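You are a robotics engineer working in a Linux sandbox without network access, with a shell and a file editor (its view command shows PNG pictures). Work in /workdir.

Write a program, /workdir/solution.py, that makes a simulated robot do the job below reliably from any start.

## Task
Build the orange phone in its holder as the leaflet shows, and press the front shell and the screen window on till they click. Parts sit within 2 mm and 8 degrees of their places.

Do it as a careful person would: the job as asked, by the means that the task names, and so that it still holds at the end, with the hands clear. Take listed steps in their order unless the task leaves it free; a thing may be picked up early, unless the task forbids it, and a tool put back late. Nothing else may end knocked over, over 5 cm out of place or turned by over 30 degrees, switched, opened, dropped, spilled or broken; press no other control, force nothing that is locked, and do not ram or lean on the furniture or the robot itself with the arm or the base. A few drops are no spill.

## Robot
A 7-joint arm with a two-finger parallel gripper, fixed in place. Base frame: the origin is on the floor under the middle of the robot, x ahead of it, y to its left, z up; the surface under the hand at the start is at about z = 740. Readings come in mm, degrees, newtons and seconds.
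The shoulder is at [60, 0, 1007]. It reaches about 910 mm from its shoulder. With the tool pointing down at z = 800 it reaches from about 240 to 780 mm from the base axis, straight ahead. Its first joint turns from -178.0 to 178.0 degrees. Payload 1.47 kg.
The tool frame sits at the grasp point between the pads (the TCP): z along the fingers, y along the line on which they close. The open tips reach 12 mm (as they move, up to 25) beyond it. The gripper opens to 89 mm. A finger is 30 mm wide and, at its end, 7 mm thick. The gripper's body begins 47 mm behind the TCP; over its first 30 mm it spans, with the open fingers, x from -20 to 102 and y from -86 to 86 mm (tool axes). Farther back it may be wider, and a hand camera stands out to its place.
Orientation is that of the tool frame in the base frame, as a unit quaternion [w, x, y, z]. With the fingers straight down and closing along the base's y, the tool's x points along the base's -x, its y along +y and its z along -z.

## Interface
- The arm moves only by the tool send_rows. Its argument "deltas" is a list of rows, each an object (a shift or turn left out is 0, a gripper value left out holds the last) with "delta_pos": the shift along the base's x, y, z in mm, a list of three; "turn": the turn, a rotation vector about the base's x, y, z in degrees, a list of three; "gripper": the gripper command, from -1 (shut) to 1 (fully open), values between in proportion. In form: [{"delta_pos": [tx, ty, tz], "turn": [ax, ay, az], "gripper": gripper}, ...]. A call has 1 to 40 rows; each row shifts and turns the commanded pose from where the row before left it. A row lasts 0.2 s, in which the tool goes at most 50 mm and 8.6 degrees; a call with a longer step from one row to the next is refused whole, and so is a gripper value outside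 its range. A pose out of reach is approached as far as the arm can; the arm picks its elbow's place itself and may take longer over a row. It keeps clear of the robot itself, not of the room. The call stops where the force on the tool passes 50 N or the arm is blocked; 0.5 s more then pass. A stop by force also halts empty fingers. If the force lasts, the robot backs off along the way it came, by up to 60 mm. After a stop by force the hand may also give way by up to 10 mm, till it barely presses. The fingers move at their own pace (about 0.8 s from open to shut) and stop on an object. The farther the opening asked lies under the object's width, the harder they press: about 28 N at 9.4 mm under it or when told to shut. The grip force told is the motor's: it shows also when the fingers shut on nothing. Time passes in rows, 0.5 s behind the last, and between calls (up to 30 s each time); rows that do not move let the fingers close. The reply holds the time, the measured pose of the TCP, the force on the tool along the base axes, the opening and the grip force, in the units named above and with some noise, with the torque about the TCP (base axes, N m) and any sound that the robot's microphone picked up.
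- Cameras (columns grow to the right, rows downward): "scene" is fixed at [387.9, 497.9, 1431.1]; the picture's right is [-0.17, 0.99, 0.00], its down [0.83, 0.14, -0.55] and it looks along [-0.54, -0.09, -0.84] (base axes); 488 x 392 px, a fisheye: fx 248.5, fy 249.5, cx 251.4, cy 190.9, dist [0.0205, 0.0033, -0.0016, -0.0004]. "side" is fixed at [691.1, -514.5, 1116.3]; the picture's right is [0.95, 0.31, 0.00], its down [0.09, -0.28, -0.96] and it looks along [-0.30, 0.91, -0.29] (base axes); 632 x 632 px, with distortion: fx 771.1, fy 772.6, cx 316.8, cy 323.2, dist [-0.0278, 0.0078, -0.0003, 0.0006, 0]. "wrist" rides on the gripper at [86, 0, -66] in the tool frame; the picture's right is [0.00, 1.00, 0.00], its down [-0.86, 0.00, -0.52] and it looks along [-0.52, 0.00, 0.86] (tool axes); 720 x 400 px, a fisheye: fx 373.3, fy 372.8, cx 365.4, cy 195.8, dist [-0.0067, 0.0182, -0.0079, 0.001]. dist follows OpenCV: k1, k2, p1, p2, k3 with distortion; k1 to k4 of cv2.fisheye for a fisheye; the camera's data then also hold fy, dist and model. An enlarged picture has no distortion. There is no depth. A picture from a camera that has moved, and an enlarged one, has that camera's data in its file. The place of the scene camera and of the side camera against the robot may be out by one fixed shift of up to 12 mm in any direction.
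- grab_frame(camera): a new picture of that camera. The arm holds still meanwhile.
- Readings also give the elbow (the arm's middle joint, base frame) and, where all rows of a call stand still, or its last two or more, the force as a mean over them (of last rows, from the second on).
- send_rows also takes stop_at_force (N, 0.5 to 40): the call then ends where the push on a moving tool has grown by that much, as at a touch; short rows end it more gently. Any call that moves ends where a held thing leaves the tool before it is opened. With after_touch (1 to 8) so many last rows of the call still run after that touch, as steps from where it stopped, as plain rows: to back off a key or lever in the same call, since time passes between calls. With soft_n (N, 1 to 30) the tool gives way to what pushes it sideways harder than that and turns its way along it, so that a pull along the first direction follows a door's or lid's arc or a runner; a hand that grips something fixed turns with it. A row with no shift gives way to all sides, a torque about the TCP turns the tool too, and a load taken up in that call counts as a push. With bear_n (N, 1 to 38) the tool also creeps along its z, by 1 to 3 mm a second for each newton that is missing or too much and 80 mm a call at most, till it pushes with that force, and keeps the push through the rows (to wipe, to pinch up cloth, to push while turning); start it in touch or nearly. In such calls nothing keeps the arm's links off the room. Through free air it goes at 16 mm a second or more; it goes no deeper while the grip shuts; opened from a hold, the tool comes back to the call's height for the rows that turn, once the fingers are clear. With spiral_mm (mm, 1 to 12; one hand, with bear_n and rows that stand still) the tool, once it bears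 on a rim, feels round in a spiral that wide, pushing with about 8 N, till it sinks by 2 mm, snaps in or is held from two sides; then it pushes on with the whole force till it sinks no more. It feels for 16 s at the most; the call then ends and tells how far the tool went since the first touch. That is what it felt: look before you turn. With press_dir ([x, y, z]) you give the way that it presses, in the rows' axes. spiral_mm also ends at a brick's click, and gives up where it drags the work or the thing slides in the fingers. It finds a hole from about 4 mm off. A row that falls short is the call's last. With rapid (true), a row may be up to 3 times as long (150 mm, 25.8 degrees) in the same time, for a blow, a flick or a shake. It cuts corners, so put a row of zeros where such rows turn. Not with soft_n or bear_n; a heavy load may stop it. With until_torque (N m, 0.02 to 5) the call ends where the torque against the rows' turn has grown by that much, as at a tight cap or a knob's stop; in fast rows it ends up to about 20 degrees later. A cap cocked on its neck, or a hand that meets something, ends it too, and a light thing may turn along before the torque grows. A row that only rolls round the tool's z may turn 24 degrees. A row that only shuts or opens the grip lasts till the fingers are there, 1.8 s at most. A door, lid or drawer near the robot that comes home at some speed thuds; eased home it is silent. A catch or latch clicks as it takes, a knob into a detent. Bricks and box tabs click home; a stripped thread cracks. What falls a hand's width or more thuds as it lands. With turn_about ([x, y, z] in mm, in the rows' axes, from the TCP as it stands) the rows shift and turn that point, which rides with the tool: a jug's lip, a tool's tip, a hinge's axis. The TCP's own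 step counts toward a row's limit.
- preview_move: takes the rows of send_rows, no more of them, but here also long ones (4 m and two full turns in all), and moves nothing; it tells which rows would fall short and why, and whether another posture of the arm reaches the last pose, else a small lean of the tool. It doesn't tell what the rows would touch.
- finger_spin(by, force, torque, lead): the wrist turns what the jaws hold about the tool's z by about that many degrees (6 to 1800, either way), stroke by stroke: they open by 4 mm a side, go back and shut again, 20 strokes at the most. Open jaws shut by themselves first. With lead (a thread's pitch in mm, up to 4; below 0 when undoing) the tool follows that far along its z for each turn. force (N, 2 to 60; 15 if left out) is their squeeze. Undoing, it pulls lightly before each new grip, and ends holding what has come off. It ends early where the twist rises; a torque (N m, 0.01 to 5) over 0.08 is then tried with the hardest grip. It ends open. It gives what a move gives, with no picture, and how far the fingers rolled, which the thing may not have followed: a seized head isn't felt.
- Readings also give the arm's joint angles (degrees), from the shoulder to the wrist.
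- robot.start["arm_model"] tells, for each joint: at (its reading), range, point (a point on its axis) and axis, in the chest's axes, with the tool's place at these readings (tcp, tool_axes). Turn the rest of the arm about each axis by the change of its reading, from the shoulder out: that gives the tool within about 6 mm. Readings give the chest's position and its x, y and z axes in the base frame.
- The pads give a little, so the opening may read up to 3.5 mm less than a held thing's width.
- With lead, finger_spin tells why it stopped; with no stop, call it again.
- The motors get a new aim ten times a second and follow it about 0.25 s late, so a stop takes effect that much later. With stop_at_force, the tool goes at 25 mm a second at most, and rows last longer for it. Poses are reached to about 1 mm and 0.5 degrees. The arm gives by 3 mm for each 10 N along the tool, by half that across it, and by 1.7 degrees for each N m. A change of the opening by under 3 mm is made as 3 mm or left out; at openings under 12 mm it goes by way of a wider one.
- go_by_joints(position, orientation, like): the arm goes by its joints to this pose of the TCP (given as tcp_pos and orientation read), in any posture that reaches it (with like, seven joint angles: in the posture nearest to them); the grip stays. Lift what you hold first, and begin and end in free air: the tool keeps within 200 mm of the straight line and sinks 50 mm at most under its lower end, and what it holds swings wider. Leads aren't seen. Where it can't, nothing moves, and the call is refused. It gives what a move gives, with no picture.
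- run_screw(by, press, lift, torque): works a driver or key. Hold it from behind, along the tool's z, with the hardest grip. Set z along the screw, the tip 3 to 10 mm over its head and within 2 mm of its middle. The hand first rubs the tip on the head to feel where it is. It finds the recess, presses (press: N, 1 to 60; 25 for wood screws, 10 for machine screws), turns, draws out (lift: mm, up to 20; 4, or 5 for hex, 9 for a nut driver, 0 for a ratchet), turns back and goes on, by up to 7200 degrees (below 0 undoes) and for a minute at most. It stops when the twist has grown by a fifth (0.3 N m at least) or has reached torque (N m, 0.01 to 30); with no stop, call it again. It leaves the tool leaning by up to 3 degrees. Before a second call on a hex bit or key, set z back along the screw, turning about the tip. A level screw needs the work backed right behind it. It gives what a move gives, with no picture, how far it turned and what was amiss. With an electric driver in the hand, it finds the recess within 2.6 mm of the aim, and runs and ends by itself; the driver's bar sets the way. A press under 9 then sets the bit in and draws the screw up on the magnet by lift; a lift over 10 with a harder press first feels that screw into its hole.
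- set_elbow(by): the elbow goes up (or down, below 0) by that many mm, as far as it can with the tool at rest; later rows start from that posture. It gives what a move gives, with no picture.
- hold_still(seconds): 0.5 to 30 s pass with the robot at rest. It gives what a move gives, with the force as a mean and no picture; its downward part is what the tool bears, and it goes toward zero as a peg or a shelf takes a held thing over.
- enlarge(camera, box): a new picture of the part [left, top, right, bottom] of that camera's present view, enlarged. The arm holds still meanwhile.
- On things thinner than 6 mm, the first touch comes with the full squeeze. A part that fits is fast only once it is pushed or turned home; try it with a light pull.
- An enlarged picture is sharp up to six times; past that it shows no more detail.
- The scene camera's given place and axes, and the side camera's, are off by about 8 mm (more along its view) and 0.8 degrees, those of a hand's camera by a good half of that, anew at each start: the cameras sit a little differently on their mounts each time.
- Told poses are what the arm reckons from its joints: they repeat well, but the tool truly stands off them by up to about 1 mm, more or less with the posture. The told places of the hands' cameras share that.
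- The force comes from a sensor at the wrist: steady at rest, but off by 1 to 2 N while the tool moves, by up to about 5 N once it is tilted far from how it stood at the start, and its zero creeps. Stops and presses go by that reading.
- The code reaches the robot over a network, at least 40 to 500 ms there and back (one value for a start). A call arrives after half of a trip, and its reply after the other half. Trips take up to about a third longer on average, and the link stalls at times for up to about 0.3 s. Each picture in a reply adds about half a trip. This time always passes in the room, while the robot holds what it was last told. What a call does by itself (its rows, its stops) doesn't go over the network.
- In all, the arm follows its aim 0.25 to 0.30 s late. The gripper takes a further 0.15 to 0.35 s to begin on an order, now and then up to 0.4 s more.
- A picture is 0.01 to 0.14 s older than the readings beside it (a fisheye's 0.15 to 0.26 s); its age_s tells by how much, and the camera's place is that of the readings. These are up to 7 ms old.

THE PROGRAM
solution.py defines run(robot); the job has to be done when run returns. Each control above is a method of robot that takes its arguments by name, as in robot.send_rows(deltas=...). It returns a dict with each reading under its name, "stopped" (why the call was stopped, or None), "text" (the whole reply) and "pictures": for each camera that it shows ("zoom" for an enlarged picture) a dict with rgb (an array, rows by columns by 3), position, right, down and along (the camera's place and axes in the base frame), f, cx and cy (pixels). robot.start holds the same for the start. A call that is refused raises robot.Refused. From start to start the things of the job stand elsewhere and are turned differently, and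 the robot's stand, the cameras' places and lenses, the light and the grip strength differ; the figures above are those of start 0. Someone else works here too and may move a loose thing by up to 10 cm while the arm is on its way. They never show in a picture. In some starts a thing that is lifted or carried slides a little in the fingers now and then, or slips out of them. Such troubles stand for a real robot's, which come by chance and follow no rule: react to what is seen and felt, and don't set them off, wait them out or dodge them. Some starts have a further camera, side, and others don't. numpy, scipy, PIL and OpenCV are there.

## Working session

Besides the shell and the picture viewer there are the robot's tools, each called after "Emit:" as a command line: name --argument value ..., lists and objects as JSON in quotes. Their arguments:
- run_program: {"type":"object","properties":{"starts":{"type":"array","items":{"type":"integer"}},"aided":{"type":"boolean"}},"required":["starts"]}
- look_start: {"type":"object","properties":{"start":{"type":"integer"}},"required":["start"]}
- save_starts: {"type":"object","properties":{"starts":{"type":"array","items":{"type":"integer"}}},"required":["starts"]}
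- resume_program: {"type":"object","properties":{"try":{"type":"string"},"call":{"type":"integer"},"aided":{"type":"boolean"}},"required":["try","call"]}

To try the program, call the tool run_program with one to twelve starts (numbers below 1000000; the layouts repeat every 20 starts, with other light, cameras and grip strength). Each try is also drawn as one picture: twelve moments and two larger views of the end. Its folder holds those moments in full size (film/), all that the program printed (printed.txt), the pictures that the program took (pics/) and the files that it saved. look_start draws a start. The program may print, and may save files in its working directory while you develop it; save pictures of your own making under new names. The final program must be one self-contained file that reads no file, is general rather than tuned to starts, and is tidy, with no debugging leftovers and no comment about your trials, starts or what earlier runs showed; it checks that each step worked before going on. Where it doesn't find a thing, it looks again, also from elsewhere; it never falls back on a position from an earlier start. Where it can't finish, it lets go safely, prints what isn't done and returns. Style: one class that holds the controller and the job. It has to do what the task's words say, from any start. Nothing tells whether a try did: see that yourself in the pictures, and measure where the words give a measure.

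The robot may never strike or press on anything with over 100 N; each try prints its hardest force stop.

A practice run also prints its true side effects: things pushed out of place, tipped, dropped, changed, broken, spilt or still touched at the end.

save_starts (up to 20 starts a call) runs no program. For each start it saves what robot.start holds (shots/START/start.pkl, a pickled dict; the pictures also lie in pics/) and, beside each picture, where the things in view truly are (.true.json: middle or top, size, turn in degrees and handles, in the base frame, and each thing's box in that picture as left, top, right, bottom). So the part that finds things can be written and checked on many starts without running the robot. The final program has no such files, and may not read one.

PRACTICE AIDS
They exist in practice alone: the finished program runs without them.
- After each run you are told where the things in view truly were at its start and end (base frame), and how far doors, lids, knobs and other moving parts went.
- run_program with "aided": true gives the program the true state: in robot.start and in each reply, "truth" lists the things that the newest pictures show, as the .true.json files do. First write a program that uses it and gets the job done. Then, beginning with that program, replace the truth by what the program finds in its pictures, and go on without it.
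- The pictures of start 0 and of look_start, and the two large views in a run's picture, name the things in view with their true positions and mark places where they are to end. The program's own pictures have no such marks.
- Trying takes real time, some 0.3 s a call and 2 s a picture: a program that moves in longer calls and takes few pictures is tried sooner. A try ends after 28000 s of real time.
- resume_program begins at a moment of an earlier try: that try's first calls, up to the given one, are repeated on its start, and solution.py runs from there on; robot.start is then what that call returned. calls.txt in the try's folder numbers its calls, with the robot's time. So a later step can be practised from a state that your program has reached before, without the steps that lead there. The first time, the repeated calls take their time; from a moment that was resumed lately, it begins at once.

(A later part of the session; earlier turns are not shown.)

```bash
cd /workdir && cat src/c_job.py | head -520
```

```text
    def candidates(self, name, views, turns):
        """Poses at which these overview pictures seem to show the part top up, as (score, pose), best first."""
        yaw, height = yaw_of(self.holder), MAT_TOP if name in UNPROPPED else POST_TOP
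        spots = [(likeness - abs((yaw_of(guess) - yaw + 180) % 360 - 180) / 2000, guess, view)
                 for view in views for likeness, guess in spot(view, name, yaw + np.array(turns), height)
                 if self.may_be(name, guess)]
        scored = []
        for likeness, guess, view in sorted(spots, key=lambda item: -item[0])[:24]:
            where, found = fit(view, name, guess, freedom(name, 3, 0, 4), span=1.5, yaws=(-3, 0, 3))
            scored.append((likeness + found / 2, right_way_round(view, name, where) if name == 'shell' else where))
        scored.sort(key=lambda item: -item[0])
        return [(score, where) for i, (score, where) in enumerate(scored)
                if all(distance(where, better) > 8 for _, better in scored[:i])]

    def may_be(self, name, where):
        """Whether the part can lie here: in front of the leaflet, and not where its twin is."""
        twins = [self.place(other) if other in self.fitted else self.loose.get(other)
                 for other in STEPS if other != name and FACES[other] is FACES[name]]
        return ((inverse(self.holder) @ where)[1, 3] < LEAFLET_FOOT + 7
                and all(twin is None or distance(where, twin) > 5 for twin in twins))

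    def take_stock(self):
        """Finds the parts on the mats, with a second round of pictures if need be. Returns whether the work can begin."""
        for places in (LOOKOUTS, SPARE_LOOKOUTS):
            self.overviews += self.survey(places)
            for name in [name for name in STEPS if name not in self.homes]:
                turns = (-5, 0, 5) if places is LOOKOUTS and name not in UNPROPPED else any_turn(name)
                for score, where in self.candidates(name, self.overviews, [0] if is_round(name) else turns)[:1]:
                    if score > .8:
                        self.homes[name] = self.loose[name] = where
            if len(self.homes) == len(STEPS):
                break
        for name in filter(is_round, self.homes):
            self.homes[name] = self.loose[name] = self.squared(self.homes[name])
        return 'housing' in self.homes

    def squared(self, where):
        """A round part doesn't show how it is turned; this turns its pose the way that its neighbours lie."""
        near = sorted((home for name, home in self.homes.items() if not is_round(name)), key=lambda home: distance(home, where))
        turns = [yaw_of(inverse(where) @ home) for home in near[:7]]
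        return where @ pose(turn=(0, 0, np.median(turns or [0])))

    def inspect(self, name):
        """Measures a part from two places, if it lies as expected. Returns its pose and the last picture, or None."""
        if name not in self.loose:
            return None
        where, eyes, points, top = self.loose[name], [], [], (0, 0, FACES[name][0]['height'])
        for aside, span in ((50, 8), (0, 4)):
            where = self.presented(name, where)
            grip = self.grip(name, where)
            if grip is None:
                return None
            beside = sorted((where @ grip @ pose((0, side, 0)) for side in {aside, -aside}),
                            key=lambda tool: distance(tool, self.holder))
            tools = [shifted(tool, (0, 0, lift)) for tool in beside for lift in (20, 35, 50)]
            if not any(self.travel(tool, opening=89) for tool in tools if self.reaches(tool)):
                return None
            view = self.photo(self.corners(name, where), 14)
            if is_small(name):
                where, found = fit(view, name, where, freedom(name, 5, 0, 5), view['fingers'], span, (-8, -4, 0, 4, 8))
            else:
                where, found = fit_loosely(view, name, where, view['fingers'], span, (-8, -4, 0, 4, 8))
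            if found < .4:
                return None
            eyes.append(view['camera'][:3, 3])
            points.append(apply(where, top))
        off = crossing(eyes, points) - points[-1]
        return (shifted(where, off / 2), view) if -5 < where[2, 3] + off[2] - self.loose[name][2, 3] < 4 else None

    def place(self, name):
        """Where the holder or a fitted part is."""
        return self.holder if name == 'holder' else self.seat(name) @ self.fitted[name]

    def seat(self, name):
        base, place, _ = STEPS[name]
        return self.place(base) @ pose(place)

    def built(self, without):
        """The holder and what is in it, as solids."""
        return [(self.place(name), blocks_of(name)) for name in ['holder', *self.fitted] if name != without]

    def solids(self, view, without):
        """What may hide a thing in the holder from the camera."""
        return view['fingers'] + self.built(without)

    def see_base(self, name, where):
        """Measures the holder and what the part goes on, with the part at `where`. Returns the picture, or None."""
        view = self.photo(self.corners(name, self.seat(name)), 70)
        base, part = STEPS[name][0], [(where, blocks_of(name))]
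        holder, found = fit(view, 'holder', self.holder, freedom('holder', 2, 1, 1), self.solids(view, 'holder') + part, 2.5)
        if found < .5:
            return None
        self.holder = holder
        if name not in PLAY:
            seen, found = fit(view, MARKS.get(base, base), self.place(base), freedom(base, 1, 0, .5),
                              self.solids(view, base) + part, 1)
            if found > (.7 if base in MARKS else .5):
                self.note(base, seen)
        return view

    def note(self, name, where):
        """Records where a fitted part sits, within the play that it has."""
        offset, (shift, turn) = inverse(self.seat(name)) @ where, PLAY.get(name, (2, 8))
        self.fitted[name] = pose((*offset[:2, 3].clip(-shift, shift), 0), (0, 0, yaw_of(offset).clip(-turn, turn)))
        self.loose.pop(name, None)

    def see_held(self, name):
        """Measures how the part sits in the fingers."""
        view = self.photo(self.corners(name, self.tool() @ self.held))
        slack = freedom(name, 3, 0, 0 if is_small(name) else 3)
        where, found = fit(view, name, view['tool'] @ self.held, slack, view['fingers'], 4)
        if not is_small(name):
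            slid, found_slid = fit(view, name, where, freedom(name, 5, 5, 5, 8), view['fingers'], 2)
            change = inverse(where) @ slid
            if found_slid > found + .12 and (abs(change[2, 3]) > 2.5 or abs(turn_of(change)).max() > 3):
                where, found = slid, found_slid
        held = inverse(view['tool']) @ where
        if found > .3 and abs(held[1, 3]) < 1.5:
            self.held = held

    # Fitting a part

    def grip(self, name, where):
        """The tool's pose against the part, such that the arm reaches both the part and its seat."""
        yaws, leans, low, top, width = GRIPS[name]
        for yaw in yaws:
            for lean in leans:
                # The middle of the patch that the pads press on should lie at the middle of the part.
                slope = np.tan(np.radians(lean))
                back = .7 if is_round(name) else (top - low) * (1 / slope - slope) / 3 if lean else 0
                grip = tip_at(apply(pose(turn=(0, 0, yaw)), (0, -back, low)), yaw, lean, width)
                if all(self.reaches(place @ grip, width + 10) for place in (where, shifted(where, (0, 0, 20)), self.seat(name))):
                    return grip
        return None

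    def presented(self, name, where):
        """A round part can be taken from any side; this turns its pose till the arm reaches it."""
        poses = (where @ pose(turn=(0, 0, turn)) for turn in TURNS if is_round(name))
        return next((turned for turned in poses if self.grip(name, turned) is not None), where)

    def holds(self):
        return self.held is not None and -2.5 < self.reply['opening'] - self.width < 1.5

    def clear_height(self):
        """A height at which a part passes over everything on the mats and in the holder."""
        tops = [self.place(name)[2, 3] + max(block[5] for block in blocks_of(name)) for name in self.fitted]
        return max([POST_TOP + 9, *tops]) + 5

    def lift(self, height):
        self.move((shifted(self.aim, (0, 0, 3)), 1.5), (shifted(self.aim, (0, 0, max(5, height))), 6), settle=4)

    def pick(self, name, where, view):
        """Feels for the ground beside the part, which tells its height, then takes it. Returns whether it holds it."""
        grip, (_, _, low, _, width) = self.grip(name, where), GRIPS[name]
        if grip is None:
            return False
        self.move((shifted(where @ grip, (0, 0, 16)), 8), opening=max(width + 10, 18), settle=3)
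        self.move((shifted(where @ grip, (0, 0, 12 if name in UNPROPPED else 9)), 4))
        touched, ground = self.touch(low + 22, fast=8), self.fingertip_height()
        gap = where[2, 3] - ground
        if touched and where[2, 2] > .999 and -2.5 < gap < 10:
            lower = gap - (POST_TOP - MAT_TOP) * (gap > 3.5)
            where, _ = fit(view, name, shifted(where, (0, 0, -lower)), freedom(name, 3, 0, 3), view['fingers'], 2)
        goal = where @ grip
        blocked = ground + .3 - where[2, 3] - low
        if touched and blocked > 1.5 + 2 * (low < 0):
            return False
        self.land(shifted(goal, (0, 0, max(0, blocked) * touched)))
        self.move(opening=max(0, width - 10))
        # The closing fingers centre the part and square it up.
        off = inverse(self.tool()) @ goal
        self.held, self.width = pose(off[:3, 3] * (1, 0, 1), turn_of(off) * (0, 1, 0)) @ inverse(grip), width
        if self.holds():
            self.lift(self.clear_height() - where[2, 3])
        return self.holds()

    def insert(self, name):
        """Carries the part to its seat and sets it down till it goes in. Returns whether it got there."""
        _, place, entry = STEPS[name]
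        depth, tip = entry - place[2], TIPPED.get(name, 0)
        dip = SIZES[name][1] / 2 * np.sin(np.radians(abs(tip)))
        down = depth - .8 if depth < 3.2 else 2.5 if name in CLICKING else 1.2

        def above(height, offset=(0, 0)):
            return self.seat(name) @ pose((*offset, height + dip), (tip, 0, 0)) @ inverse(self.held)

        def miss():
            return (inverse(self.seat(name)) @ self.tool() @ self.held)[:3, 3] - (0, 0, dip)

        del self.loose[name]
        self.see_held(name)
        over = above(self.clear_height() - self.seat(name)[2, 3])
        if not self.holds() or not self.carry(over) or not self.holds():
            return False
        self.see_held(name)
        self.see_base(name, self.tool() @ self.held)
        self.move((above(depth + 4), 4), settle=1)
        levels = []
        for attempt in range(12):
            offset = .12 * max(0, attempt - 2) ** .8 * np.array([np.cos(2.4 * attempt), np.sin(2.4 * attempt)])
            for again in range(5):
                self.move((above(depth + 3, offset), 3), (above(depth + 1.5, offset), .5), settle=1)
                if not self.holds():
                    return False
                if abs(miss()[:2] - offset).max() < .3 + .05 * again:
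                    break
            self.touch(1.5 + (1.5 if is_small(name) or name == 'cell' else depth + 1.5))
            if (not is_small(name) or name == 'call keys') and name != 'window' and miss()[2] > down - .5:
                self.rub(np.zeros(3), 1.8)
            levels.append(miss()[2])
            sunk, aside = depth - levels[-1], abs(miss()[:2]).max()
            if name == 'window':
                done = aside < .25 + .02 * attempt
            elif name in PLAY:
                done = levels[-1] < down and aside < .55 + .1 * attempt or attempt > 2 and aside < .3
            else:
                done = (sunk > .8 or sunk > .25 and aside < .45 or max(levels) - levels[-1] > 1.2 and aside < .6
                        or attempt > (4 if is_small(name) else 1) and aside < .25)
            if done or attempt == 11:
                break
            self.move((shifted(self.aim, (0, 0, max(3, sunk + 2))), 1.5), settle=3)
            if not self.holds():
                break
            self.see_held(name)
            self.see_base(name, self.tool() @ self.held)
        for _ in range(4 * (name in WIDE)):
            sunk = self.place('housing')[2, 3] + 6.3 - self.fingertip_height()
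            if sunk < 0:
                break
            self.move((shifted(self.aim, (0, 0, self.tool()[2, 3] - self.aim[2, 3] + sunk + .3)), .7), settle=2)
        return True

    def set_down(self):
        """Lowers what the hand holds till two touches agree that it rests on something."""
        for _ in range(4):
            height = self.fingertip_height() - TABLE
            self.touch(height + 6, fast=max(0, height - 22))
            if self.fingertip_height() - TABLE > height - 1.5:
                break

    def release(self, room=4):
        """Opens the fingers a little if they hold something, and rises."""
        if self.holds():
            sprung = self.tool()[2, 3] - self.aim[2, 3]
            if sprung > .8:
                self.move((shifted(self.aim, (0, 0, sprung - .4)), 1))
        if self.held is not None and self.reply['opening'] > 1:
            self.move(opening=max(self.reply['opening'] + 1.5 + room, 13))
        self.held = None
        self.move((shifted(self.aim, (0, 0, 4)), 2), (shifted(self.aim, (0, 0, 18)), 7))

    def press(self):
        """Pushes down harder and harder, giving way sideways, till just past the click or to a limit of force."""
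        zero = self.force() * (1, 1, 0)
        for _ in range(18):
            push, last = self.force() - zero, self.clicked
            spare = (30 if last else 42) - np.linalg.norm(self.force())
            step = (*np.clip(.3 * push[:2], -1.5, 1.5), -min(2.5, spare / 4))
            if spare < 2 or not self.move((shifted(self.aim, step), .6)) or last:
                break

    def feel(self, tip, point):
        """Comes down on a point from just above it. Returns how far above it the fingertips met something."""
        self.move((tip, 3), settle=1)
        return self.fingertip_height() - point[2] if self.touch(self.fingertip_height() - point[2] + 4) else -np.inf

    def rub(self, toward, push=1.):
        """With a fingertip on a part, drags it by a shift and then round in a small circle, so that it drops in."""
        start = shifted(self.aim, (0, 0, -push))
        angles = np.linspace(0, 3 * np.pi, 13)
        ring = [toward + .8 * np.array([np.cos(angle), np.sin(angle), 0]) for angle in angles]
        self.move(*[(shifted(start, shift), .7) for shift in (0 * toward, toward, *ring, toward)])

    def see_seated(self, view, name):
        """Fits a part at its seat. Returns its pose and the share of its outline that was found."""
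< truncated lines 277-283 >
...  look = next((tip for tip in looks if self.reaches(self.seat(name) @ tip)), looks[-1])
        tip = looks[-1] if flat else look
        for attempt in range(6 if name in CLICKING else 4):
            self.travel(shifted(self.seat(name) @ look, (0, 0, 14)), opening=89)
            view = self.see_base(name, self.seat(name))
            if view is None:
                return False
            if is_small(name):
                view = self.photo(self.corners(name, self.seat(name)), 14)
            where, found = self.see_seated(view, name)
            if found < .4:
                if name not in CLICKING:
                    return False
                where = self.seat(name)
            self.loose[name], aside = where, abs(inverse(self.seat(name)) @ where)[:2, 3].max()
            self.move((shifted(self.seat(name) @ tip, (0, 0, 12)), 4), opening=0, settle=5)
            over = shifted(self.seat(name) @ tip, (0, 0, 7 if name in ('board', 'shell') else 4))
            top = apply(self.seat(name), point) + (0, 0, self.felt_bias * flat)
            proud = self.feel(over, top)
            there = proud > -1.6
            if name in CLICKING and there and proud < 2.4 and not self.clicked:
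                self.press()
                proud = self.feel(over, top)
            if name in CLICKING:
                sits = there and (self.clicked and proud < 1.8 or attempt > 2 and proud < .5 and aside < 1)
            else:
                sits = there and proud < (.85 if flat else .75) and aside < 1.3
            if sits:
                self.note(name, where)
                if name in CLICKING and not self.clicked:
                    print(f'The {name} is down, but no click was heard.')
                # The parts that are felt with the fingers upright serve as each other's gauge.
                self.felt_bias += proud * (flat and name not in CLICKING)
            elif there:
                self.rub(self.seat(name)[:3, 3] - where[:3, 3])
            self.move((shifted(self.tool(), (0, 0, 16)), 4))
            if sits or not there:
                return sits
        return False

    # Getting a stray part back

    def note_way(self, start, end):
        """Takes a picture of the stretch that a part is about to be carried over, to find it by if it falls."""
        self.before = self.survey([apply(inverse(self.holder), (start[:3, 3] + end[:3, 3]) / 2)[:2]])

    def relief(self, name, points):
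        """The height of whatever, apart from the part itself, stands under these points."""
        heights = np.full(len(points), TABLE)
        levels = [np.c_[points[:, :2], np.full(len(points), level)] for level in (TABLE, MAT_TOP)]
        for view in self.overviews + self.before:
            pixels = project(view, levels)
            heights[(in_picture(view, pixels, 0) & is_mat(sample(view['image'], pixels))).all(0)] = MAT_TOP
        solids = self.built(name) + [(where, blocks_of(other)) for other, where in self.loose.items() if other != name]
        for other, home in self.homes.items():
            width, length, _ = SIZES[other]
            solids.append((home, [(0, 0, width + 8, length + 8, 0, MAT_TOP - home[2, 3]), (0, 0, .8 * width, .8 * length, 0, 0)]))
        for where, blocks in solids:
            local = apply(inverse(where), points)[:, :2]
            for x, y, width, length, _, top in blocks:
                under = (abs(local - (x, y)) < (width / 2 + .3, length / 2 + .3)).all(1)
                heights[under] = np.maximum(heights[under], where[2, 3] + top)
        return heights

    def resting(self, name, where, eye):
        """Slides a pose along the line of sight from an eye to where the part would rest on what is there."""
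        top = apply(where, (0, 0, SIZES[name][2]))
        for height in np.arange(HOLDER_TOP + 22, TABLE - 1, -1):
            point = ground_point(eye, top - eye, height + SIZES[name][2])
            if height <= self.relief(name, point[None])[0]:
                break
        return shifted(where, point - top)

    def examine(self, name, guess, span):
        """Looks at a stray part from above and from beside that. Returns a score, its look and its pose, or None."""
        if not self.may_be(name, guess) or not self.look_down(guess[:3, 3], 170 if is_small(name) else 200):
            return None
        view = self.photo(self.corners(name, guess), 45)
        score, look, where = recognise(view, name, guess, view['fingers'], span)
        if score < .45 or not self.may_be(name, where):
            return None
        top, found = (0, 0, FACES[look][0]['height']), 0
        eyes, points = [view['camera'][:3, 3]], [apply(where, top)]
        tools = [shifted(self.aim, side * self.aim[:3, 1]) for side in (45, -45)]
        if any(self.travel(tool) for tool in tools if self.reaches(tool)):
            view = self.photo(self.corners(name, where), 45)
            other, found = fit(view, look, where, freedom(look, 5, 0, 2), view['fingers'], 3)
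            if found > .5:
                where = shifted(where, crossing([*eyes, view['camera'][:3, 3]], [*points, apply(other, top)]) - points[0])
            if not is_small(name) and score < .85:
                # Glare may have hidden an edge in the first picture.
                second = recognise(view, name, guess, view['fingers'], span)
                if second[0] > score + .1:
                    score, look, where = second
        if not is_small(name) and score < .56:
            return None
        on_post = any(distance(where, home) < 4 for home in self.homes.values())
        if on_post and look[1] != 'top' and (min(score, found) < .6 or apply(where, top)[2] < POST_TOP + 1.5):
            return None
        under = underside(look, where)
        if name == 'window' and (under[:, 2] < self.relief(name, under) - 3).mean() > .2:
            return None
        gap = where[2, 3] - self.relief(name, where[None, :3, 3])[0]
        if (abs(gap) < 9 if is_small(name) else -4.5 < gap < 2.5) and where[2, 2] > .996:
            where = pose(where[:3, 3] - (0, 0, gap), (0, 0, yaw_of(where)))
        return score, look, where

    def taken(self, name, where):
        """Whether another part is known to lie at this place."""
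        others = {**self.loose, **{other: self.place(other) for other in self.fitted if other not in PLAY}}
        return any((2 * abs(inverse(place) @ where)[:2, 3] < SIZES[other][:2]).all()
                   for other, place in others.items() if other != name)

    def leads(self, name):
        """Guesses at where a stray part is, each with its uncertainty: from its last place, then from new pictures."""
        if name in self.loose:
            yield from [(self.loose[name], span) for span in ((8, 18) if is_small(name) else (8,))]
        home = self.homes.get(name, self.holder)
        for before in self.before + sorted(self.overviews, key=lambda view: distance(view['camera'], home)):
            if not self.travel(before['tool'], opening=89):
                continue
            view = self.wide_photo()
            eye, height = view['camera'][:3, 3], SIZES[name][2]
            known = [self.corners(other, place) for other in view['fitted'] - before['fitted']
                     for place in (self.homes.get(other, self.place(other)), self.place(other))]
            changes = [pose(point - (0, 0, height), (0, 0, yaw_of(self.holder))) for point in arrivals(before, view, name, known)]
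            for guess in [guess for guess in changes if self.may_be(name, guess)][:4 if is_small(name) else 2]:
                yield self.resting(name, guess, eye), 3.5
            for score, guess in self.candidates(name, [view], any_turn(name))[:2]:
                if score > .8 and not self.taken(name, guess) or score > .6 and not is_small(name):
                    yield self.resting(name, guess, eye), 3.5

    def bench(self, name):
        """Where a stray part is laid down: a large one where it lay at first, a small one where the housing lay."""
        if name in self.homes and name != 'housing' and not is_small(name):
            return self.homes[name]
        place = pose(self.homes['housing'][:3, 3], turn_of(self.holder)) @ pose((0, -35 * is_small(name), 0))
        if name == 'shell' or 'shell' not in self.loose:
            return place
        # The fingers need room between the part and the shell.
        shell, room = self.corners('shell', inverse(place) @ self.loose['shell'])[:, 0], SIZES[name][0] / 2 + 22
        return place @ pose((min(0, shell.min() - room) if shell.mean() > 45 else shell.max() + room, 0, 0))

    def track_shell(self):
        """Looks whether the shell has been moved, and notes where it lies now."""
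        views = self.survey([(inverse(self.holder) @ self.loose['shell'])[:2, 3]])
        for score, where in self.candidates('shell', views, any_turn('shell'))[:1]:
            if score > .85 and distance(where, self.loose['shell']) > 4:
                self.loose['shell'] = where

    def on_bench(self, name, where):
        return distance(where, self.bench(name)) < 25

    def map_round(self, name, where):
        """Charts the relief round a stray part."""
        ticks = np.arange(0, 440, CHART_GRAIN)
        corner = where[:2, 3] - 220
        self.chart = corner, np.array([self.relief(name, np.add([(x, y, 0) for y in ticks], (*corner, 0))) for x in ticks])

    def charted(self, points):
        corner, heights = self.chart
        return heights[tuple(np.rint((points[:, :2] - corner) / CHART_GRAIN).astype(int).clip(0, len(heights) - 1).T)]

    def fingers_clear(self, tool, *openings):
        """How far the fingers would have to rise from this pose to be clear of what stands round a stray part."""
        fingers = apply(tool, np.concatenate([finger_points(opening) for opening in openings]))
        return max(0, (self.charted(fingers) + .3 - fingers[:, 2]).max())

    def free_grips(self, look, where, bite, rolls=False):
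        """Ways to take a stray part by at least `bite` mm, as (tool pose against it, width, roll), best first."""
        across, along, top = SIZES[look]
        top = GRIPS[look[0]][3] if look[1] == 'top' else top
        low, options = min(.5, top - 3.5), []
        # The hand may stand more upright than a tilted part; it then bites by the part's lower edge.
        ways = product((20, 32, 45, 10), range(0, 360, 15), (0,) if is_small(look) else (0, -.36, .36),
                       (0,) if where[2, 2] > .995 else (0, .5, .8))
        for lean, yaw, end, upright in [(ROLL_LEAN, 0, 0, 0), *ways] if rolls else ways:
            sine, cosine = abs(np.sin(np.radians(yaw))), abs(np.cos(np.radians(yaw)))
            width = across if is_round(look) else across * cosine + along * sine
            slant = width - (across if is_round(look) or cosine > sine else along)
            if width < 70 and slant < 8:
                pinch = where @ pose(turn=(0, 0, yaw)) @ pose((0, end * (along if cosine > sine else across), 0))
                cant = upright * np.arcsin(pinch[2, 0])
                tips = tip_at((0, 0, low - width / 2 * abs(np.sin(cant))), 0, lean, width)
                tool = pinch @ pose(turn=(0, np.degrees(cant), 0)) @ tips
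                rise = self.fingers_clear(tool, width + 1, width + 8)
                if top - low - rise > bite:
                    cost = (2 * max(0, low + rise + FIRM_BITE - top) + .3 * max(1.5, rise) + min(abs(slant), 2)
                            + 3 * abs(end) + 5 * abs(cant) - 5 * (lean == ROLL_LEAN))
                    options.append((round(cost, 1), shifted(tool, (0, 0, rise)), width, lean))
        for _, tool, width, lean in sorted(options, key=lambda option: option[0]):
            if self.reaches(tool, width + 8) and self.reaches(shifted(tool, (0, 0, 30)), width + 8):
                past_tipping = np.clip(1.2 * np.degrees(np.arctan2(along, top)), 65, 88)
                yield inverse(where) @ tool, width, past_tipping * (lean == ROLL_LEAN)

    def settled(self, look, where):
        """The pose in which a part comes to rest from this one, and how much of it has run into something."""
        under = underside(look, where)
        ground = self.charted(under)
        bumps = ground > under[:, 2] + 1.8
        plane = np.c_[np.ones(len(under)), under[:, :2] - where[:2, 3]]
        height, *slope = linprog((1, 0, 0), -plane, -np.where(bumps, TABLE, ground), bounds=[(0, None), (-.6, .6), (-.6, .6)]).x
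        tilt = np.degrees(np.arctan((slope[1], -slope[0], 0))) * (not is_small(look))
        return pose((*where[:2, 3], height), tilt) @ pose(turn=(0, 0, yaw_of(where))), bumps.sum()

    def slides(self, look, where):
        """Ways along the ground to where a stray part can be taken, each a list of poses, best first."""
        corners = self.corners(look, inverse(self.holder) @ where)
        forward = corners[:, 1].max() + SIZES['holder'][1] / 2 + 5
        if not is_small(look) and corners[:, 2].min() < TABLE + 3 - HOLDER_TOP and forward > 3:
            # Wedged between the holder and a mat, a large part has to go to the open table in front.
            yield [shifted(where, self.holder[:3, :2] @ shift)
                   for shift in ((0, 0), (0, -forward), (-corners[:, 0].mean() / 2, -forward))]
        start, leaning = self.settled(look, where if is_small(look) else shifted(where, (0, 0, 1.5)))
        rear = max(LEAFLET_FOOT - max(SIZES[look]) / 2 - 5, (inverse(self.holder) @ start)[1, 3] + 1)
        ways, seen = [((0, 0), [start])], {(0, 0)}
        for cell, way in islice(ways, 700):
            if len(way) > 2 and all(any(self.free_grips(look, place, FIRM_BITE)) for place in way[:-3:-1]):
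                yield way
                continue
            for step in ((0, -1), (1, 0), (-1, 0), (0, 1)):
                beside = tuple(np.add(cell, step))
                if beside not in seen:
                    place, bumps = self.settled(look, shifted(way[-1], 4 * self.holder[:3, :2] @ step))
                    drop = (start if is_small(look) else way[-1])[2, 3] - place[2, 3]
                    if (bumps <= leaning and drop < 2.5 and place[2, 3] < start[2, 3] + 3
                            and MATS_FRONT < (inverse(self.holder) @ place)[1, 3] < rear):
                        seen.add(beside)
                        ways.append((beside, [*way, place]))

    def drag(self, look, where, skip):
        """Slides a stray part under a fingertip to where it can be taken. Returns whether it found a way to."""
        top = (0, 0, SIZES[look][2])
        middle = pose(apply(where, top), (0, 0, yaw_of(self.holder)))
        tips = [middle @ tip_at((0, 0, 0), turn, lean, -2) for lean in (30, 45, 58, 15) for turn in TURNS]
        if (inverse(self.holder) @ middle)[1, 3] > LEAFLET_FOOT - 17:
            # At the leaflet's foot there is room only for the fingers' thin side, with the hand tilted toward the robot.
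            tips = [middle @ pose((0, -near, 0), (cant, 0, 0)) @ tip_at((0, 5, 0), turn, 10, -2)
```

```bash
cd /workdir && sed -n 274,286p src/c_job.py; echo ......; sed -n 520,700p src/c_job.py
```

```text
    def see_seated(self, view, name):
        """Fits a part at its seat. Returns its pose and the share of its outline that was found."""
        return fit(view, MARKS.get(name, name), self.seat(name), freedom(name, 3, 0, 5), self.solids(view, name), 3, (-4, 0, 4))

    def check(self, name):
        """Looks at the part in its seat and feels whether it is down; rubs it in or presses it home as needed."""
        point, flat = FEEL_AT.get(name, (0, 0, SIZES[name][2])), name in FELT_FLAT
        looks = [tip_at(point, 0, lean, -2) for lean in (30, 25, 20, 10, 0)]
        look = next((tip for tip in looks if self.reaches(self.seat(name) @ tip)), looks[-1])
        tip = looks[-1] if flat else look
        for attempt in range(6 if name in CLICKING else 4):
            self.travel(shifted(self.seat(name) @ look, (0, 0, 14)), opening=89)
......
            tips = [middle @ pose((0, -near, 0), (cant, 0, 0)) @ tip_at((0, 5, 0), turn, 10, -2)
                    for near in (0, 1, 2) for cant in (27, 33) for turn in ALONG] + tips
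        ways = list(islice(self.slides(look, where), 3))
        for way in ways[skip:] + ways[:skip]:
            shifts = [apply(place, top) - apply(way[0], top) for place in way]
            for tip in tips:
                tools = [shifted(tip, shift) for shift in shifts]
                if (not any(self.fingers_clear(tool, -2) for tool in tools)
                        and all(self.reaches(tool, 0) for tool in (tip, tools[-1]))
                        and self.travel(shifted(tip, (0, 0, 9)), opening=0)):
                    if self.touch(17, fast=4):
                        start = self.aim
                        self.move(*[(shifted(start, shift), 2.1) for shift in shifts], settle=2,
                                  bear_n=4, press_dir=[0, 0, -1], stop_at_force=20)
                        self.aim, self.loose[look[0]] = self.tool(), way[-1]
                    self.release()
                    return True
        return False

    def handy(self, look, where):
        """Whether a part that lies about like this can be taken to its seat or, if it isn't top up, rolled over."""
        places = [where @ pose(turn=(0, 0, yaw)) for yaw in (-12, 12)]
        if look[1] == 'top':
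            return all(self.grip(look[0], place) is not None for place in places)
        return all(self.reaches(place @ tip_at((0, 0, height), 0, ROLL_LEAN, 20), 28) for place in places for height in (0, 30))

    def laying(self, look, grip, roll, any_way):
        """The tool's pose for laying a stray part on the bench so that it is handy, or else in `any_way`, or None."""
        tools = []
        for turn in TURNS:
            where = self.bench(look[0]) @ pose(turn=(0, 0, turn))
            tool = where @ pose((0, 0, 3), (-roll, 0, 0)) @ grip
            if self.reaches(tool) and self.reaches(shifted(tool, (0, 0, 30))):
                if self.handy(look, where):
                    return tool
                tools.append(tool)
        # With its elbow about half bent, the arm has the most room.
        return min(tools, key=lambda tool: abs(self.posture(tool)[3] - 115)) if tools and any_way else None

    def rescue(self, look, where, skip):
        """Takes a stray part to the bench, or rolls it over if it lies there already. Returns whether it found a way to.

        `skip` counts the tries that didn't get it away; sliding and gripping then take turns, each time in another way.
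        """
        name, top = look[0], SIZES[look][2]
        self.loose[name] = where
        self.shaken |= distance(where, self.holder) < 100
        if name != 'shell' and 'shell' in self.loose:
            self.track_shell()
        self.note_way(where, self.bench(name))
        self.map_round(name, where)
        rolls = look[1] != 'top' and self.on_bench(name, where)
        if rolls and is_round(look):
            places = (where @ pose(turn=(0, 0, turn)) for turn in TURNS)
            where = next((place for place in places if self.handy(look, place)), where)
        any_way = rolls or not self.on_bench(name, where)
        options = list(islice(((grip, width, goal) for grip, width, roll in islice(self.free_grips(look, where, .5, rolls), 20)
                               for goal in [self.laying(look, grip, roll, any_way)] if goal is not None), 5))
        drags = skip % 2 == 0 if skip else not any(self.free_grips(look, where, FIRM_BITE))
        if (drags or not options) and self.drag(look, where, skip // 2):
            return True
        for grip, width, goal in (options[skip // 2:] + options[:skip // 2])[:3]:
            approach = [shifted(where @ grip, (0, 0, height)) for height in (45, top + 8)]
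            if not all(self.travel(tool, opening=max(width + 7, 14)) for tool in approach):
                continue
            self.touch(top + 10.5, fast=5)
            if self.fingertip_height() > self.corners(look, where)[:, 2].max() - .5:
                continue
            # The fingers grow a little longer as they close.
            lowest = self.tool()[2, 3] + .4 + max(0, finger_reach(width) - finger_reach(width + 7))
            self.land(shifted(where @ grip, (0, 0, lowest - (where @ grip)[2, 3])))
            self.move(opening=max(0, width - 14))
            self.held, self.width = inverse(self.tool()) @ where, self.reply['opening'] + 1
            if max(1.5, width - 7) < self.reply['opening'] < width + 4:
                self.lift(self.clear_height() + 15 - where[2, 3])
                self.carry(shifted(goal, (0, 0, self.clear_height() + 12 - self.bench(name)[2, 3])))
                del self.loose[name]
                if self.holds():
                    self.set_down()
                    laid = self.tool() @ self.held
                    self.loose[name] = pose((*laid[:2, 3], self.bench(name)[2, 3]), (0, 0, yaw_of(laid)))
            self.release()
            break
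        return bool(options)

    def sightings(self, name):
        """Sights of a stray part as (look, pose). Doubtful ones wait till all leads have been followed."""
        doubtful = []
        for score, look, where in filter(None, (self.examine(name, guess, span) for guess, span in self.leads(name))):
            if score > .68:
                yield look, where
            elif not self.taken(name, where):
                doubtful.append((score, look, where))
        yield from (sight[1:] for sight in sorted(doubtful, key=lambda sight: -sight[0]))

    def recover(self, name):
        """Finds a part that isn't where it should be, and seats it or lays it out afresh. Returns whether it did."""
        checked, moves, stuck, last, sightings = False, 0, 0, None, self.sightings(name)
        for _ in range(10):
            sight = next(sightings, None)
            if sight is None:
                return False
            look, where = sight
            if look[1] == 'top':
                offset = inverse(self.seat(name)) @ where
                if not checked and abs(offset[:3, 3]).max() < 3.5 and abs(yaw_of(offset)) < 12:
                    checked, sightings = True, self.sightings(name)
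                    if self.check(name):
                        return True
                    continue
                where = self.presented(name, where)
                if moves and self.on_bench(name, where) and self.grip(name, where) is not None:
                    self.loose[name] = pose((*where[:2, 3], self.bench(name)[2, 3]), (0, 0, yaw_of(where)))
                    return True
            near = 2 if self.on_bench(name, where) else 25
            stuck = stuck + 1 if last is not None and last[0] == look and distance(where, last[1]) < near else 0
            if stuck < 6 and self.rescue(look, where, stuck):
                moves, last, sightings = moves + 1, sight, self.sightings(name)
        return False

    # The job

    def review(self, cover):
        """Looks over the parts that are about to be covered, and feels them after a mishap. Returns whether all sit."""
        if cover not in COVERED or not self.look_down(self.holder[:3, 3], 200):
            return True
        view = self.photo(self.corners('housing', self.place('housing')))
        for name in [name for name in self.fitted if STEPS[name][0] == COVERED[cover] and name not in PLAY]:
            where, found = self.see_seated(view, name)
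            if (self.shaken or found < .4 or distance(where, self.seat(name)) > 1.6) and not self.check(name):
                del self.fitted[name]
                self.recover(name)
                return False
        self.shaken = False
        return True

    def assemble(self, name):
        """One try at bringing a part to its seat. Returns whether the part is seated or at hand for another try."""
        self.clicked = False
        self.note_way(self.loose.get(name, self.holder), self.seat(name))
        sight, trouble = self.inspect(name), 'is not where it lay'
        if sight is not None:
            arrived = self.pick(name, *sight) and self.insert(name)
            if self.holds() and not arrived:
                self.set_down()
            self.release(2 if name in WIDE else 4)
            if arrived and self.check(name):
                return True
            trouble = 'does not sit right' if arrived else 'did not reach its seat'
        print(f'The {name} {trouble}; looking for it.')
        return self.recover(name) or self.recover(name)

    def build(self):
        """Does the job and says what is left undone."""
        try:
            if self.find_holder() and (self.calibrate() or self.calibrate()) and self.take_stock():
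                self.finish()
        except self.robot.Refused as refusal:
            print('The robot refused a call:', refusal)
        if self.holds():
            self.set_down()
            self.release()
        self.move((shifted(self.aim, (0, 0, 90)), 15), settle=3)
        if len(self.fitted) < len(STEPS):
            print('Not fitted:', ', '.join(name for name in STEPS if name not in self.fitted))

    def finish(self):
        tries = dict.fromkeys(STEPS, 0)
        while len(self.fitted) < len(STEPS):
            name = next(name for name in STEPS if name not in self.fitted)
            tries[name] += 1
            if tries[name] > ATTEMPTS or self.review(name) and not self.assemble(name):
                break
```

```bash
cd /workdir && cat src/b_core.py
```

```text
class PhoneBuilder:
    """Finds the holder and the parts with the wrist camera, and fits the parts by sight and by feel."""

    def __init__(self, robot):
        self.robot = robot
        self.reply = robot.start
        self.aim = self.tool()
        self.lens = robot.start['pictures']['wrist']
        self.mount = inverse(self.aim) @ self.told_camera(self.lens)
        self.hand_eye = self.mount
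        self.balance = np.ones(3, np.float32)
        self.opening = self.reply['opening']
        self.elbow_side = 1
        self.clicked = False
        self.shaken = False
        self.felt_bias = 0
        self.holder = None
        self.fitted = {}
        self.homes = {}
        self.loose = {}
        self.overviews = []
        self.before = []
        self.chart = None
        self.held = None
        self.width = 0

    # Moving

    def tool(self):
        w, x, y, z = self.reply['orientation']
        return pose(self.reply['tcp_pos'], Rotation.from_quat([x, y, z, w]).as_rotvec(degrees=True))

    def force(self):
        return np.array(self.reply['contact_force'], float)

    def rows(self, start, goal, step):
        shift, turn = goal[:3, 3] - start[:3, 3], turn_of(goal @ inverse(start))
        count = int(max(1, np.ceil(np.linalg.norm(shift) / step), np.ceil(np.linalg.norm(turn) / 8)))
        return [{'delta_pos': (shift / count).tolist(), 'turn': (turn / count).tolist()}] * count

    def move(self, *legs, opening=None, settle=0, **options):
        """Goes through legs of (pose, mm a row). Returns whether it got to the end unstopped."""
        rows, goal = [], self.aim
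        for target, step in legs:
            rows, goal = rows + self.rows(goal, target, step), target
        rows += [{}] * settle
        if opening is not None:
            self.opening = opening
            rows = [{**row, 'gripper': float(np.clip(opening / 44.5 - 1, -1, 1))} for row in rows or [{}]]
        for first in range(0, len(rows), 40):
            self.reply = self.robot.send_rows(deltas=rows[first:first + 40], **options)
            for sound in re.findall('snap|click|pop', self.reply.get('heard', '')):
                self.clicked = sound != 'pop'
            if self.reply['stopped']:
                self.aim = self.tool()
                return False
        # The arm lands off its aim, partly by chance and partly for good; the aim takes over the lasting part.
        miss, load = inverse(goal) @ self.tool(), np.linalg.norm(self.force())
        astray = np.linalg.norm(miss[:3, 3]) > 4 + load
        share = 1 if astray else .4 if legs and load < 2.5 else 0
        self.aim = goal @ pose(share * miss[:3, 3], share * turn_of(miss))
        return not astray

    def kinematics(self, joints):
        """The tool's pose at these joint angles, the joints' axes and places, and the Jacobian."""
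        model, chest = self.robot.start['arm_model'], self.robot.start['chest position']
        link, axes, points = pose(chest), [], []
        for axis, point, turn in zip(np.array(model['axis']), np.array(model['point']), joints - model['at']):
            axes.append(link[:3, :3] @ axis)
            points.append(apply(link, point))
            link = link @ pose(point, axis * turn)
            link[:3, 3] -= link[:3, :3] @ point
        tool = link @ np.r_[np.c_[np.transpose(model['tool_axes']), model['tcp']], [[0, 0, 0, 1]]]
        return tool, np.array(axes), points, np.r_[np.cross(axes, tool[:3, 3] - points).T / 300, np.transpose(axes)]

    def posture(self, goal, swivel=40):
        """Joint angles for a pose, or None. The elbow is swung to one side, away from the arm's singular postures."""
        swivel, bearing = swivel * self.elbow_side, bearing_of(goal)
        joints = (np.array([bearing, 45, 0, 120, 0, 40, bearing - yaw_of(goal)])
                  + np.sign(swivel) * np.array([55, 0, -60, 0, 70, 0, -55]))
        limits = np.array(self.robot.start['arm_model']['range'])
        for _ in range(40):
            tool, axes, points, jacobian = self.kinematics(joints)
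            miss = np.r_[(goal[:3, 3] - tool[:3, 3]) / 300, np.radians(turn_of(goal @ inverse(tool))),
                         -.3 * (np.sin(np.radians(swivel)) + axes[3, 2])]
            if np.linalg.norm(miss) < 2e-3:
                joints[6] = (joints[6] + 180) % 360 - 180
                free = (joints > limits[:, 0] + JOINT_MARGINS).all() and (joints < limits[:, 1] - JOINT_MARGINS).all()
                at_mast = points[2][0] < -50 and points[2][1] > 0
                return joints if free and not at_mast and np.linalg.norm(jacobian, -2) > .12 else None
            slope = np.r_[jacobian, [np.r_[.3 * np.cross(axes[:3], axes[3])[:, 2], np.zeros(4)]]]
            step = np.degrees(np.linalg.solve(slope.T @ slope + 1e-3 * np.eye(7), slope.T @ miss))
            joints = joints + step / max(1, abs(step).max() / 15)
        return None

    def clear(self, tool, opening=89):
        """Whether the hand is clear of what stands round the work."""
        tips = [(x, side * (opening / 2 + 7), finger_reach(opening)) for x in (-15, 15) for side in (-1, 1)]
        hand = HAND if opening else [(x, np.clip(y, -55, 55), z) for x, y, z in HAND]
        for points, margin in ((hand, 13), (tips, min(4, opening))):
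            x, y, height = (apply(inverse(self.holder) @ tool, points) + (0, 0, HOLDER_TOP - TABLE)).T
            if ((y > LEAFLET_FOOT - margin + LEAFLET_SLOPE * height) | (x < MATS_END) & (height < CLUTTER_HEIGHT)).any():
                return False
        return True

    def reaches(self, tool, opening=89):
        return self.clear(tool, opening) and self.posture(tool) is not None

    def swing(self, goal):
        """Goes to a pose in free air by the joints, into the planned posture."""
        x, y, z, w = Rotation.from_matrix(goal[:3, :3]).as_quat()
        for swivel in (40, 25, 10, -25):
            joints = self.posture(goal, swivel)
            if joints is None:
                continue
            sweep = (self.kinematics(between)[0] for between in np.linspace(self.reply['joint angles'], joints, 14)[1:])
            if self.holder is not None and not all(map(self.clear, sweep)):
                continue
            try:
                self.reply = self.robot.go_by_joints(position=goal[:3, 3].tolist(), orientation=[w, x, y, z],
                                                     like=joints.tolist())
            except self.robot.Refused:
                continue
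            self.aim = self.tool() if self.reply['stopped'] else goal
            return not self.reply['stopped']
        return False

    def unwind(self):
        """Rises and sets the elbow right, if it has wandered. Returns whether it had."""
        planned = self.posture(self.aim)
        wandered = 0 if planned is None else abs(planned - self.reply['joint angles']).max()
        if wandered > 22:
            self.move((raised(self.aim, TABLE + 90 + wandered), 35))
            if not self.swing(self.aim):
                self.swing(lookout(bearing_of(self.holder)))
        return wandered > 22

    def route(self, start, goal, step):
        """Legs from one pose to another, with the hand turning the way that its last joint allows."""
        ends = [self.posture(start), self.posture(goal)]
        roll = 0 if any(joints is None for joints in ends) else ends[0][6] - ends[1][6]
        if abs(roll) < 140:
            return [(start, step), (goal, step)]
        halfway = pose((start[:3, 3] + goal[:3, 3]) / 2, (0, 0, roll / 2)) @ shifted(start, -start[:3, 3])
        return [(start, step), (halfway, step), (goal, step)]

    def travel(self, goal, opening=None):
        """Takes the hand over the work to a pose. Returns whether it got there."""
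        def go():
            return self.move(*self.route(raised(self.aim, TABLE + 62), raised(goal, TABLE + 62), 40), (goal, 12),
                             opening=opening, settle=7)

        if self.aim[2, 3] < TABLE + 55:
            self.move((raised(self.aim, TABLE + 62), 12))
        self.unwind()
        if not go():
            self.move((raised(self.aim, TABLE + 200), 25))
            return self.swing(raised(goal, TABLE + 200)) and go()
        singular = np.linalg.norm(self.kinematics(np.array(self.reply['joint angles']))[3], -2) < .08
        return go() if singular and goal[2, 3] < TABLE + 90 and self.unwind() else True

    def carry(self, goal):
        """Takes a part gently to a pose in free air, by a way over the work if the arm can't go straight."""
        return self.move(*self.route(self.aim, goal, 12), settle=5) or self.holds() and self.travel(goal)

    def land(self, goal):
        """Comes down slowly to a pose, again while the arm lands off it. Too low does less harm than too high."""
        for attempt in range(9):
            if not self.move((shifted(goal, (0, 0, 2)), 3), (goal, .5), settle=1):
                return False
            miss = self.tool()[:3, 3] - goal[:3, 3]
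            if -.22 - .1 * attempt < miss[2] < .22 + .02 * attempt and np.linalg.norm(miss[:2]) < .66 + .12 * attempt:
                break
        return True

    def touch(self, depth, fast=0):
        """Feels straight down by up to `depth`, the first `fast` mm quickly. Returns whether it met something."""
        start = self.aim
        if self.move((shifted(start, (0, 0, -fast)), 1.2), (shifted(start, (0, 0, -depth)), .5), stop_at_force=3):
            return False
        self.aim = shifted(start, (0, 0, self.tool()[2, 3] - start[2, 3]))
        return True

    def fingertip_height(self):
        reach = finger_reach(self.reply['opening'] if self.reply['opening'] > 1 else -2)
        return apply(self.tool(), [(x, 0, reach) for x in (-15, 15)])[:, 2].min()

    # Seeing

    @staticmethod
    def told_camera(picture):
        axes = Rotation.from_matrix(np.c_[picture['right'], picture['down'], picture['along']])
        return pose(picture['position'], axes.as_rotvec(degrees=True))

    def view_of(self, picture, field=200):
        tool = self.told_camera(picture) @ inverse(self.mount)
        return dict(image=picture['rgb'].astype(np.float32), tool=tool, camera=tool @ self.hand_eye,
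                    centre=np.array([picture['cx'], picture['cy']]), field=field, balance=self.balance,
                    fingers=[(tool, finger_blocks(self.reply['opening']))],
                    focal=np.array([picture['f'], picture.get('fy', picture['f'])]),
                    fisheye=picture['dist'] if picture.get('model') == 'fisheye' else None)

    def photo(self, points, margin=10):
        """An enlarged picture from the wrist that holds these points with a margin in mm."""
        lens = {**self.view_of(self.lens), 'camera': self.tool() @ self.hand_eye}
        limit = np.array(lens['image'].shape[1::-1])
        pixels = project(lens, points).reshape(-1, 2).clip(0, limit)
        pad = margin * lens['focal'][0] / np.linalg.norm(np.mean(points, 0) - lens['camera'][:3, 3])
        half = np.clip(np.ptp(pixels, axis=0).max() / 2 + pad, 62, limit.min() / 2)
        middle = np.clip((pixels.min(0) + pixels.max(0)) / 2, half, limit - half)
        reply = self.robot.enlarge(camera='wrist', box=np.r_[middle - half, middle + half].tolist())
        return self.view_of(reply['pictures']['zoom'])

    def corners(self, name, where):
        width, length, height = SIZES[name]
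        return apply(where, [(x * width / 2, y * length / 2, z) for x in (-1, 1) for y in (-1, 1) for z in (0, height)])

    def viewpoint(self, point, yaw, lean, away):
        """The tool pose at which the camera looks straight at a point."""
        tool = attitude(yaw, lean)
        camera = tool @ self.hand_eye
        return shifted(tool, np.asarray(point) - camera[:3, 2] * away - camera[:3, 3])

    def find_holder(self):
        """Looks from the start pose, then from lookouts round the robot, until it sees the holder."""
        view = self.view_of(self.lens, 450)
        start = bearing_of(self.aim)
        self.move((raised(self.aim, 1100), 40), opening=89)
        for bearing in sorted((-45, -15, 15, 45, 75), key=lambda b: abs(b - start)) + [None]:
            likeness, guess = spot(view, 'holder', range(-180, 0, 5), HOLDER_TOP)[0]
            where, found = fit_holder(view, guess, 5)
            if likeness > .6 and found > .75:
                # The keypad end faces the robot.
                backward = where[:2, 1] @ where[:2, 3] < 0
                self.holder = pose((*where[:2, 3], HOLDER_TOP), (0, 0, yaw_of(where) + 180 * backward))
                return True
            if bearing is not None:
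                self.swing(lookout(bearing))
                self.move(settle=5)
                view = self.view_of(self.robot.grab_frame(camera='wrist')['pictures']['wrist'], 450)
        return False

    def calibrate(self):
        """Measures how the camera sits on the hand, from views of the holder and two touches on it."""
        # The elbow swings toward the robot's front, which keeps it off the mast behind.
        self.elbow_side = -1 if bearing_of(self.holder) > 0 else 1
        self.move((raised(self.aim, 1100), 40))
        self.swing(lookout(bearing_of(self.holder)))
        sights, touches = [], []

        def sight(span):
            view = self.photo(self.corners('holder', self.holder), 5)
            where, found = fit_holder(view, self.holder, span)
            if found > .75:
                sights.append((view['tool'], inverse(view['camera']) @ where))
                self.solve_hand_eye(sights, touches)
            return found > .75

        for yaw, lean in ((0, 25), (60, 25), (0, 45), (-60, 20), (0, 5)):
            holder = self.holder
            tool = self.viewpoint(holder[:3, 3], yaw_of(holder) + yaw, lean, 190)
            if self.posture(tool) is not None and self.travel(tool):
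                sight(12 if sights else 24)
        for lean in (0, 25):
            tool = self.holder @ tip_at((0, -30, 0), 0, lean, -2)
            self.travel(shifted(tool, (0, 0, 4)), opening=0)
            if self.touch(9) and sight(3):
                touches.append(sights[-1][1])
                self.solve_hand_eye(sights, touches)
        return len(sights) >= 5 and len(touches) == 2

    def solve_hand_eye(self, sights, touches):
        marks = self.corners('holder', np.eye(4))[::2]
        tips = [(x, 0, finger_reach(-2)) for x in (-15, 15)]

        def poses(x):
            return self.mount @ pose(x[:3], x[3:6]), self.holder @ pose(x[6:9], (0, 0, x[9]))

        def misses(x):
            hand_eye, holder = poses(x)
            return np.concatenate(
                [(apply(tool @ hand_eye @ seen, marks) - apply(holder, marks)).ravel() for tool, seen in sights]
                + [[20 * apply(inverse(hand_eye @ seen), tips)[:, 2].min() for seen in touches], x[:3] / 20, x[3:6] / 4])

        self.hand_eye, self.holder = poses(least_squares(misses, np.zeros(10)).x)

    def look_down(self, point, away):
        """Takes the camera above a point, or as nearly above it as the arm can. Returns whether it got there."""
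        tools = (self.viewpoint(point, yaw_of(self.holder) + yaw, lean, away) for yaw, lean in (
            (0, 31), (0, 22), (0, 12), (180, 31), (-90, 31), (90, 31), (0, 0), (180, 15), (-90, 15), (90, 15)))
        return any(self.travel(tool, opening=89) for tool in tools if self.reaches(tool))

    def wide_photo(self):
        camera = self.tool() @ self.hand_eye
        view = self.photo(apply(camera, [(0, 0, 100)]), 100)
        return {**view, 'image': view['image'].astype(np.uint8), 'fitted': set(self.fitted)}

    def survey(self, places):
        """Takes overview pictures above these places in the holder's frame."""
        views = [self.wide_photo() for x, y in places if self.look_down(apply(self.holder, (x, y, 0)), 290)]
        for view in views:
            colours = view['image'][::4, ::4].reshape(-1, 3)
            mat = colours[is_mat(colours)]
            if len(mat) > 1000:
                view['balance'] = self.balance = (MAT / np.median(mat, axis=0)).astype(np.float32)
        return views
```

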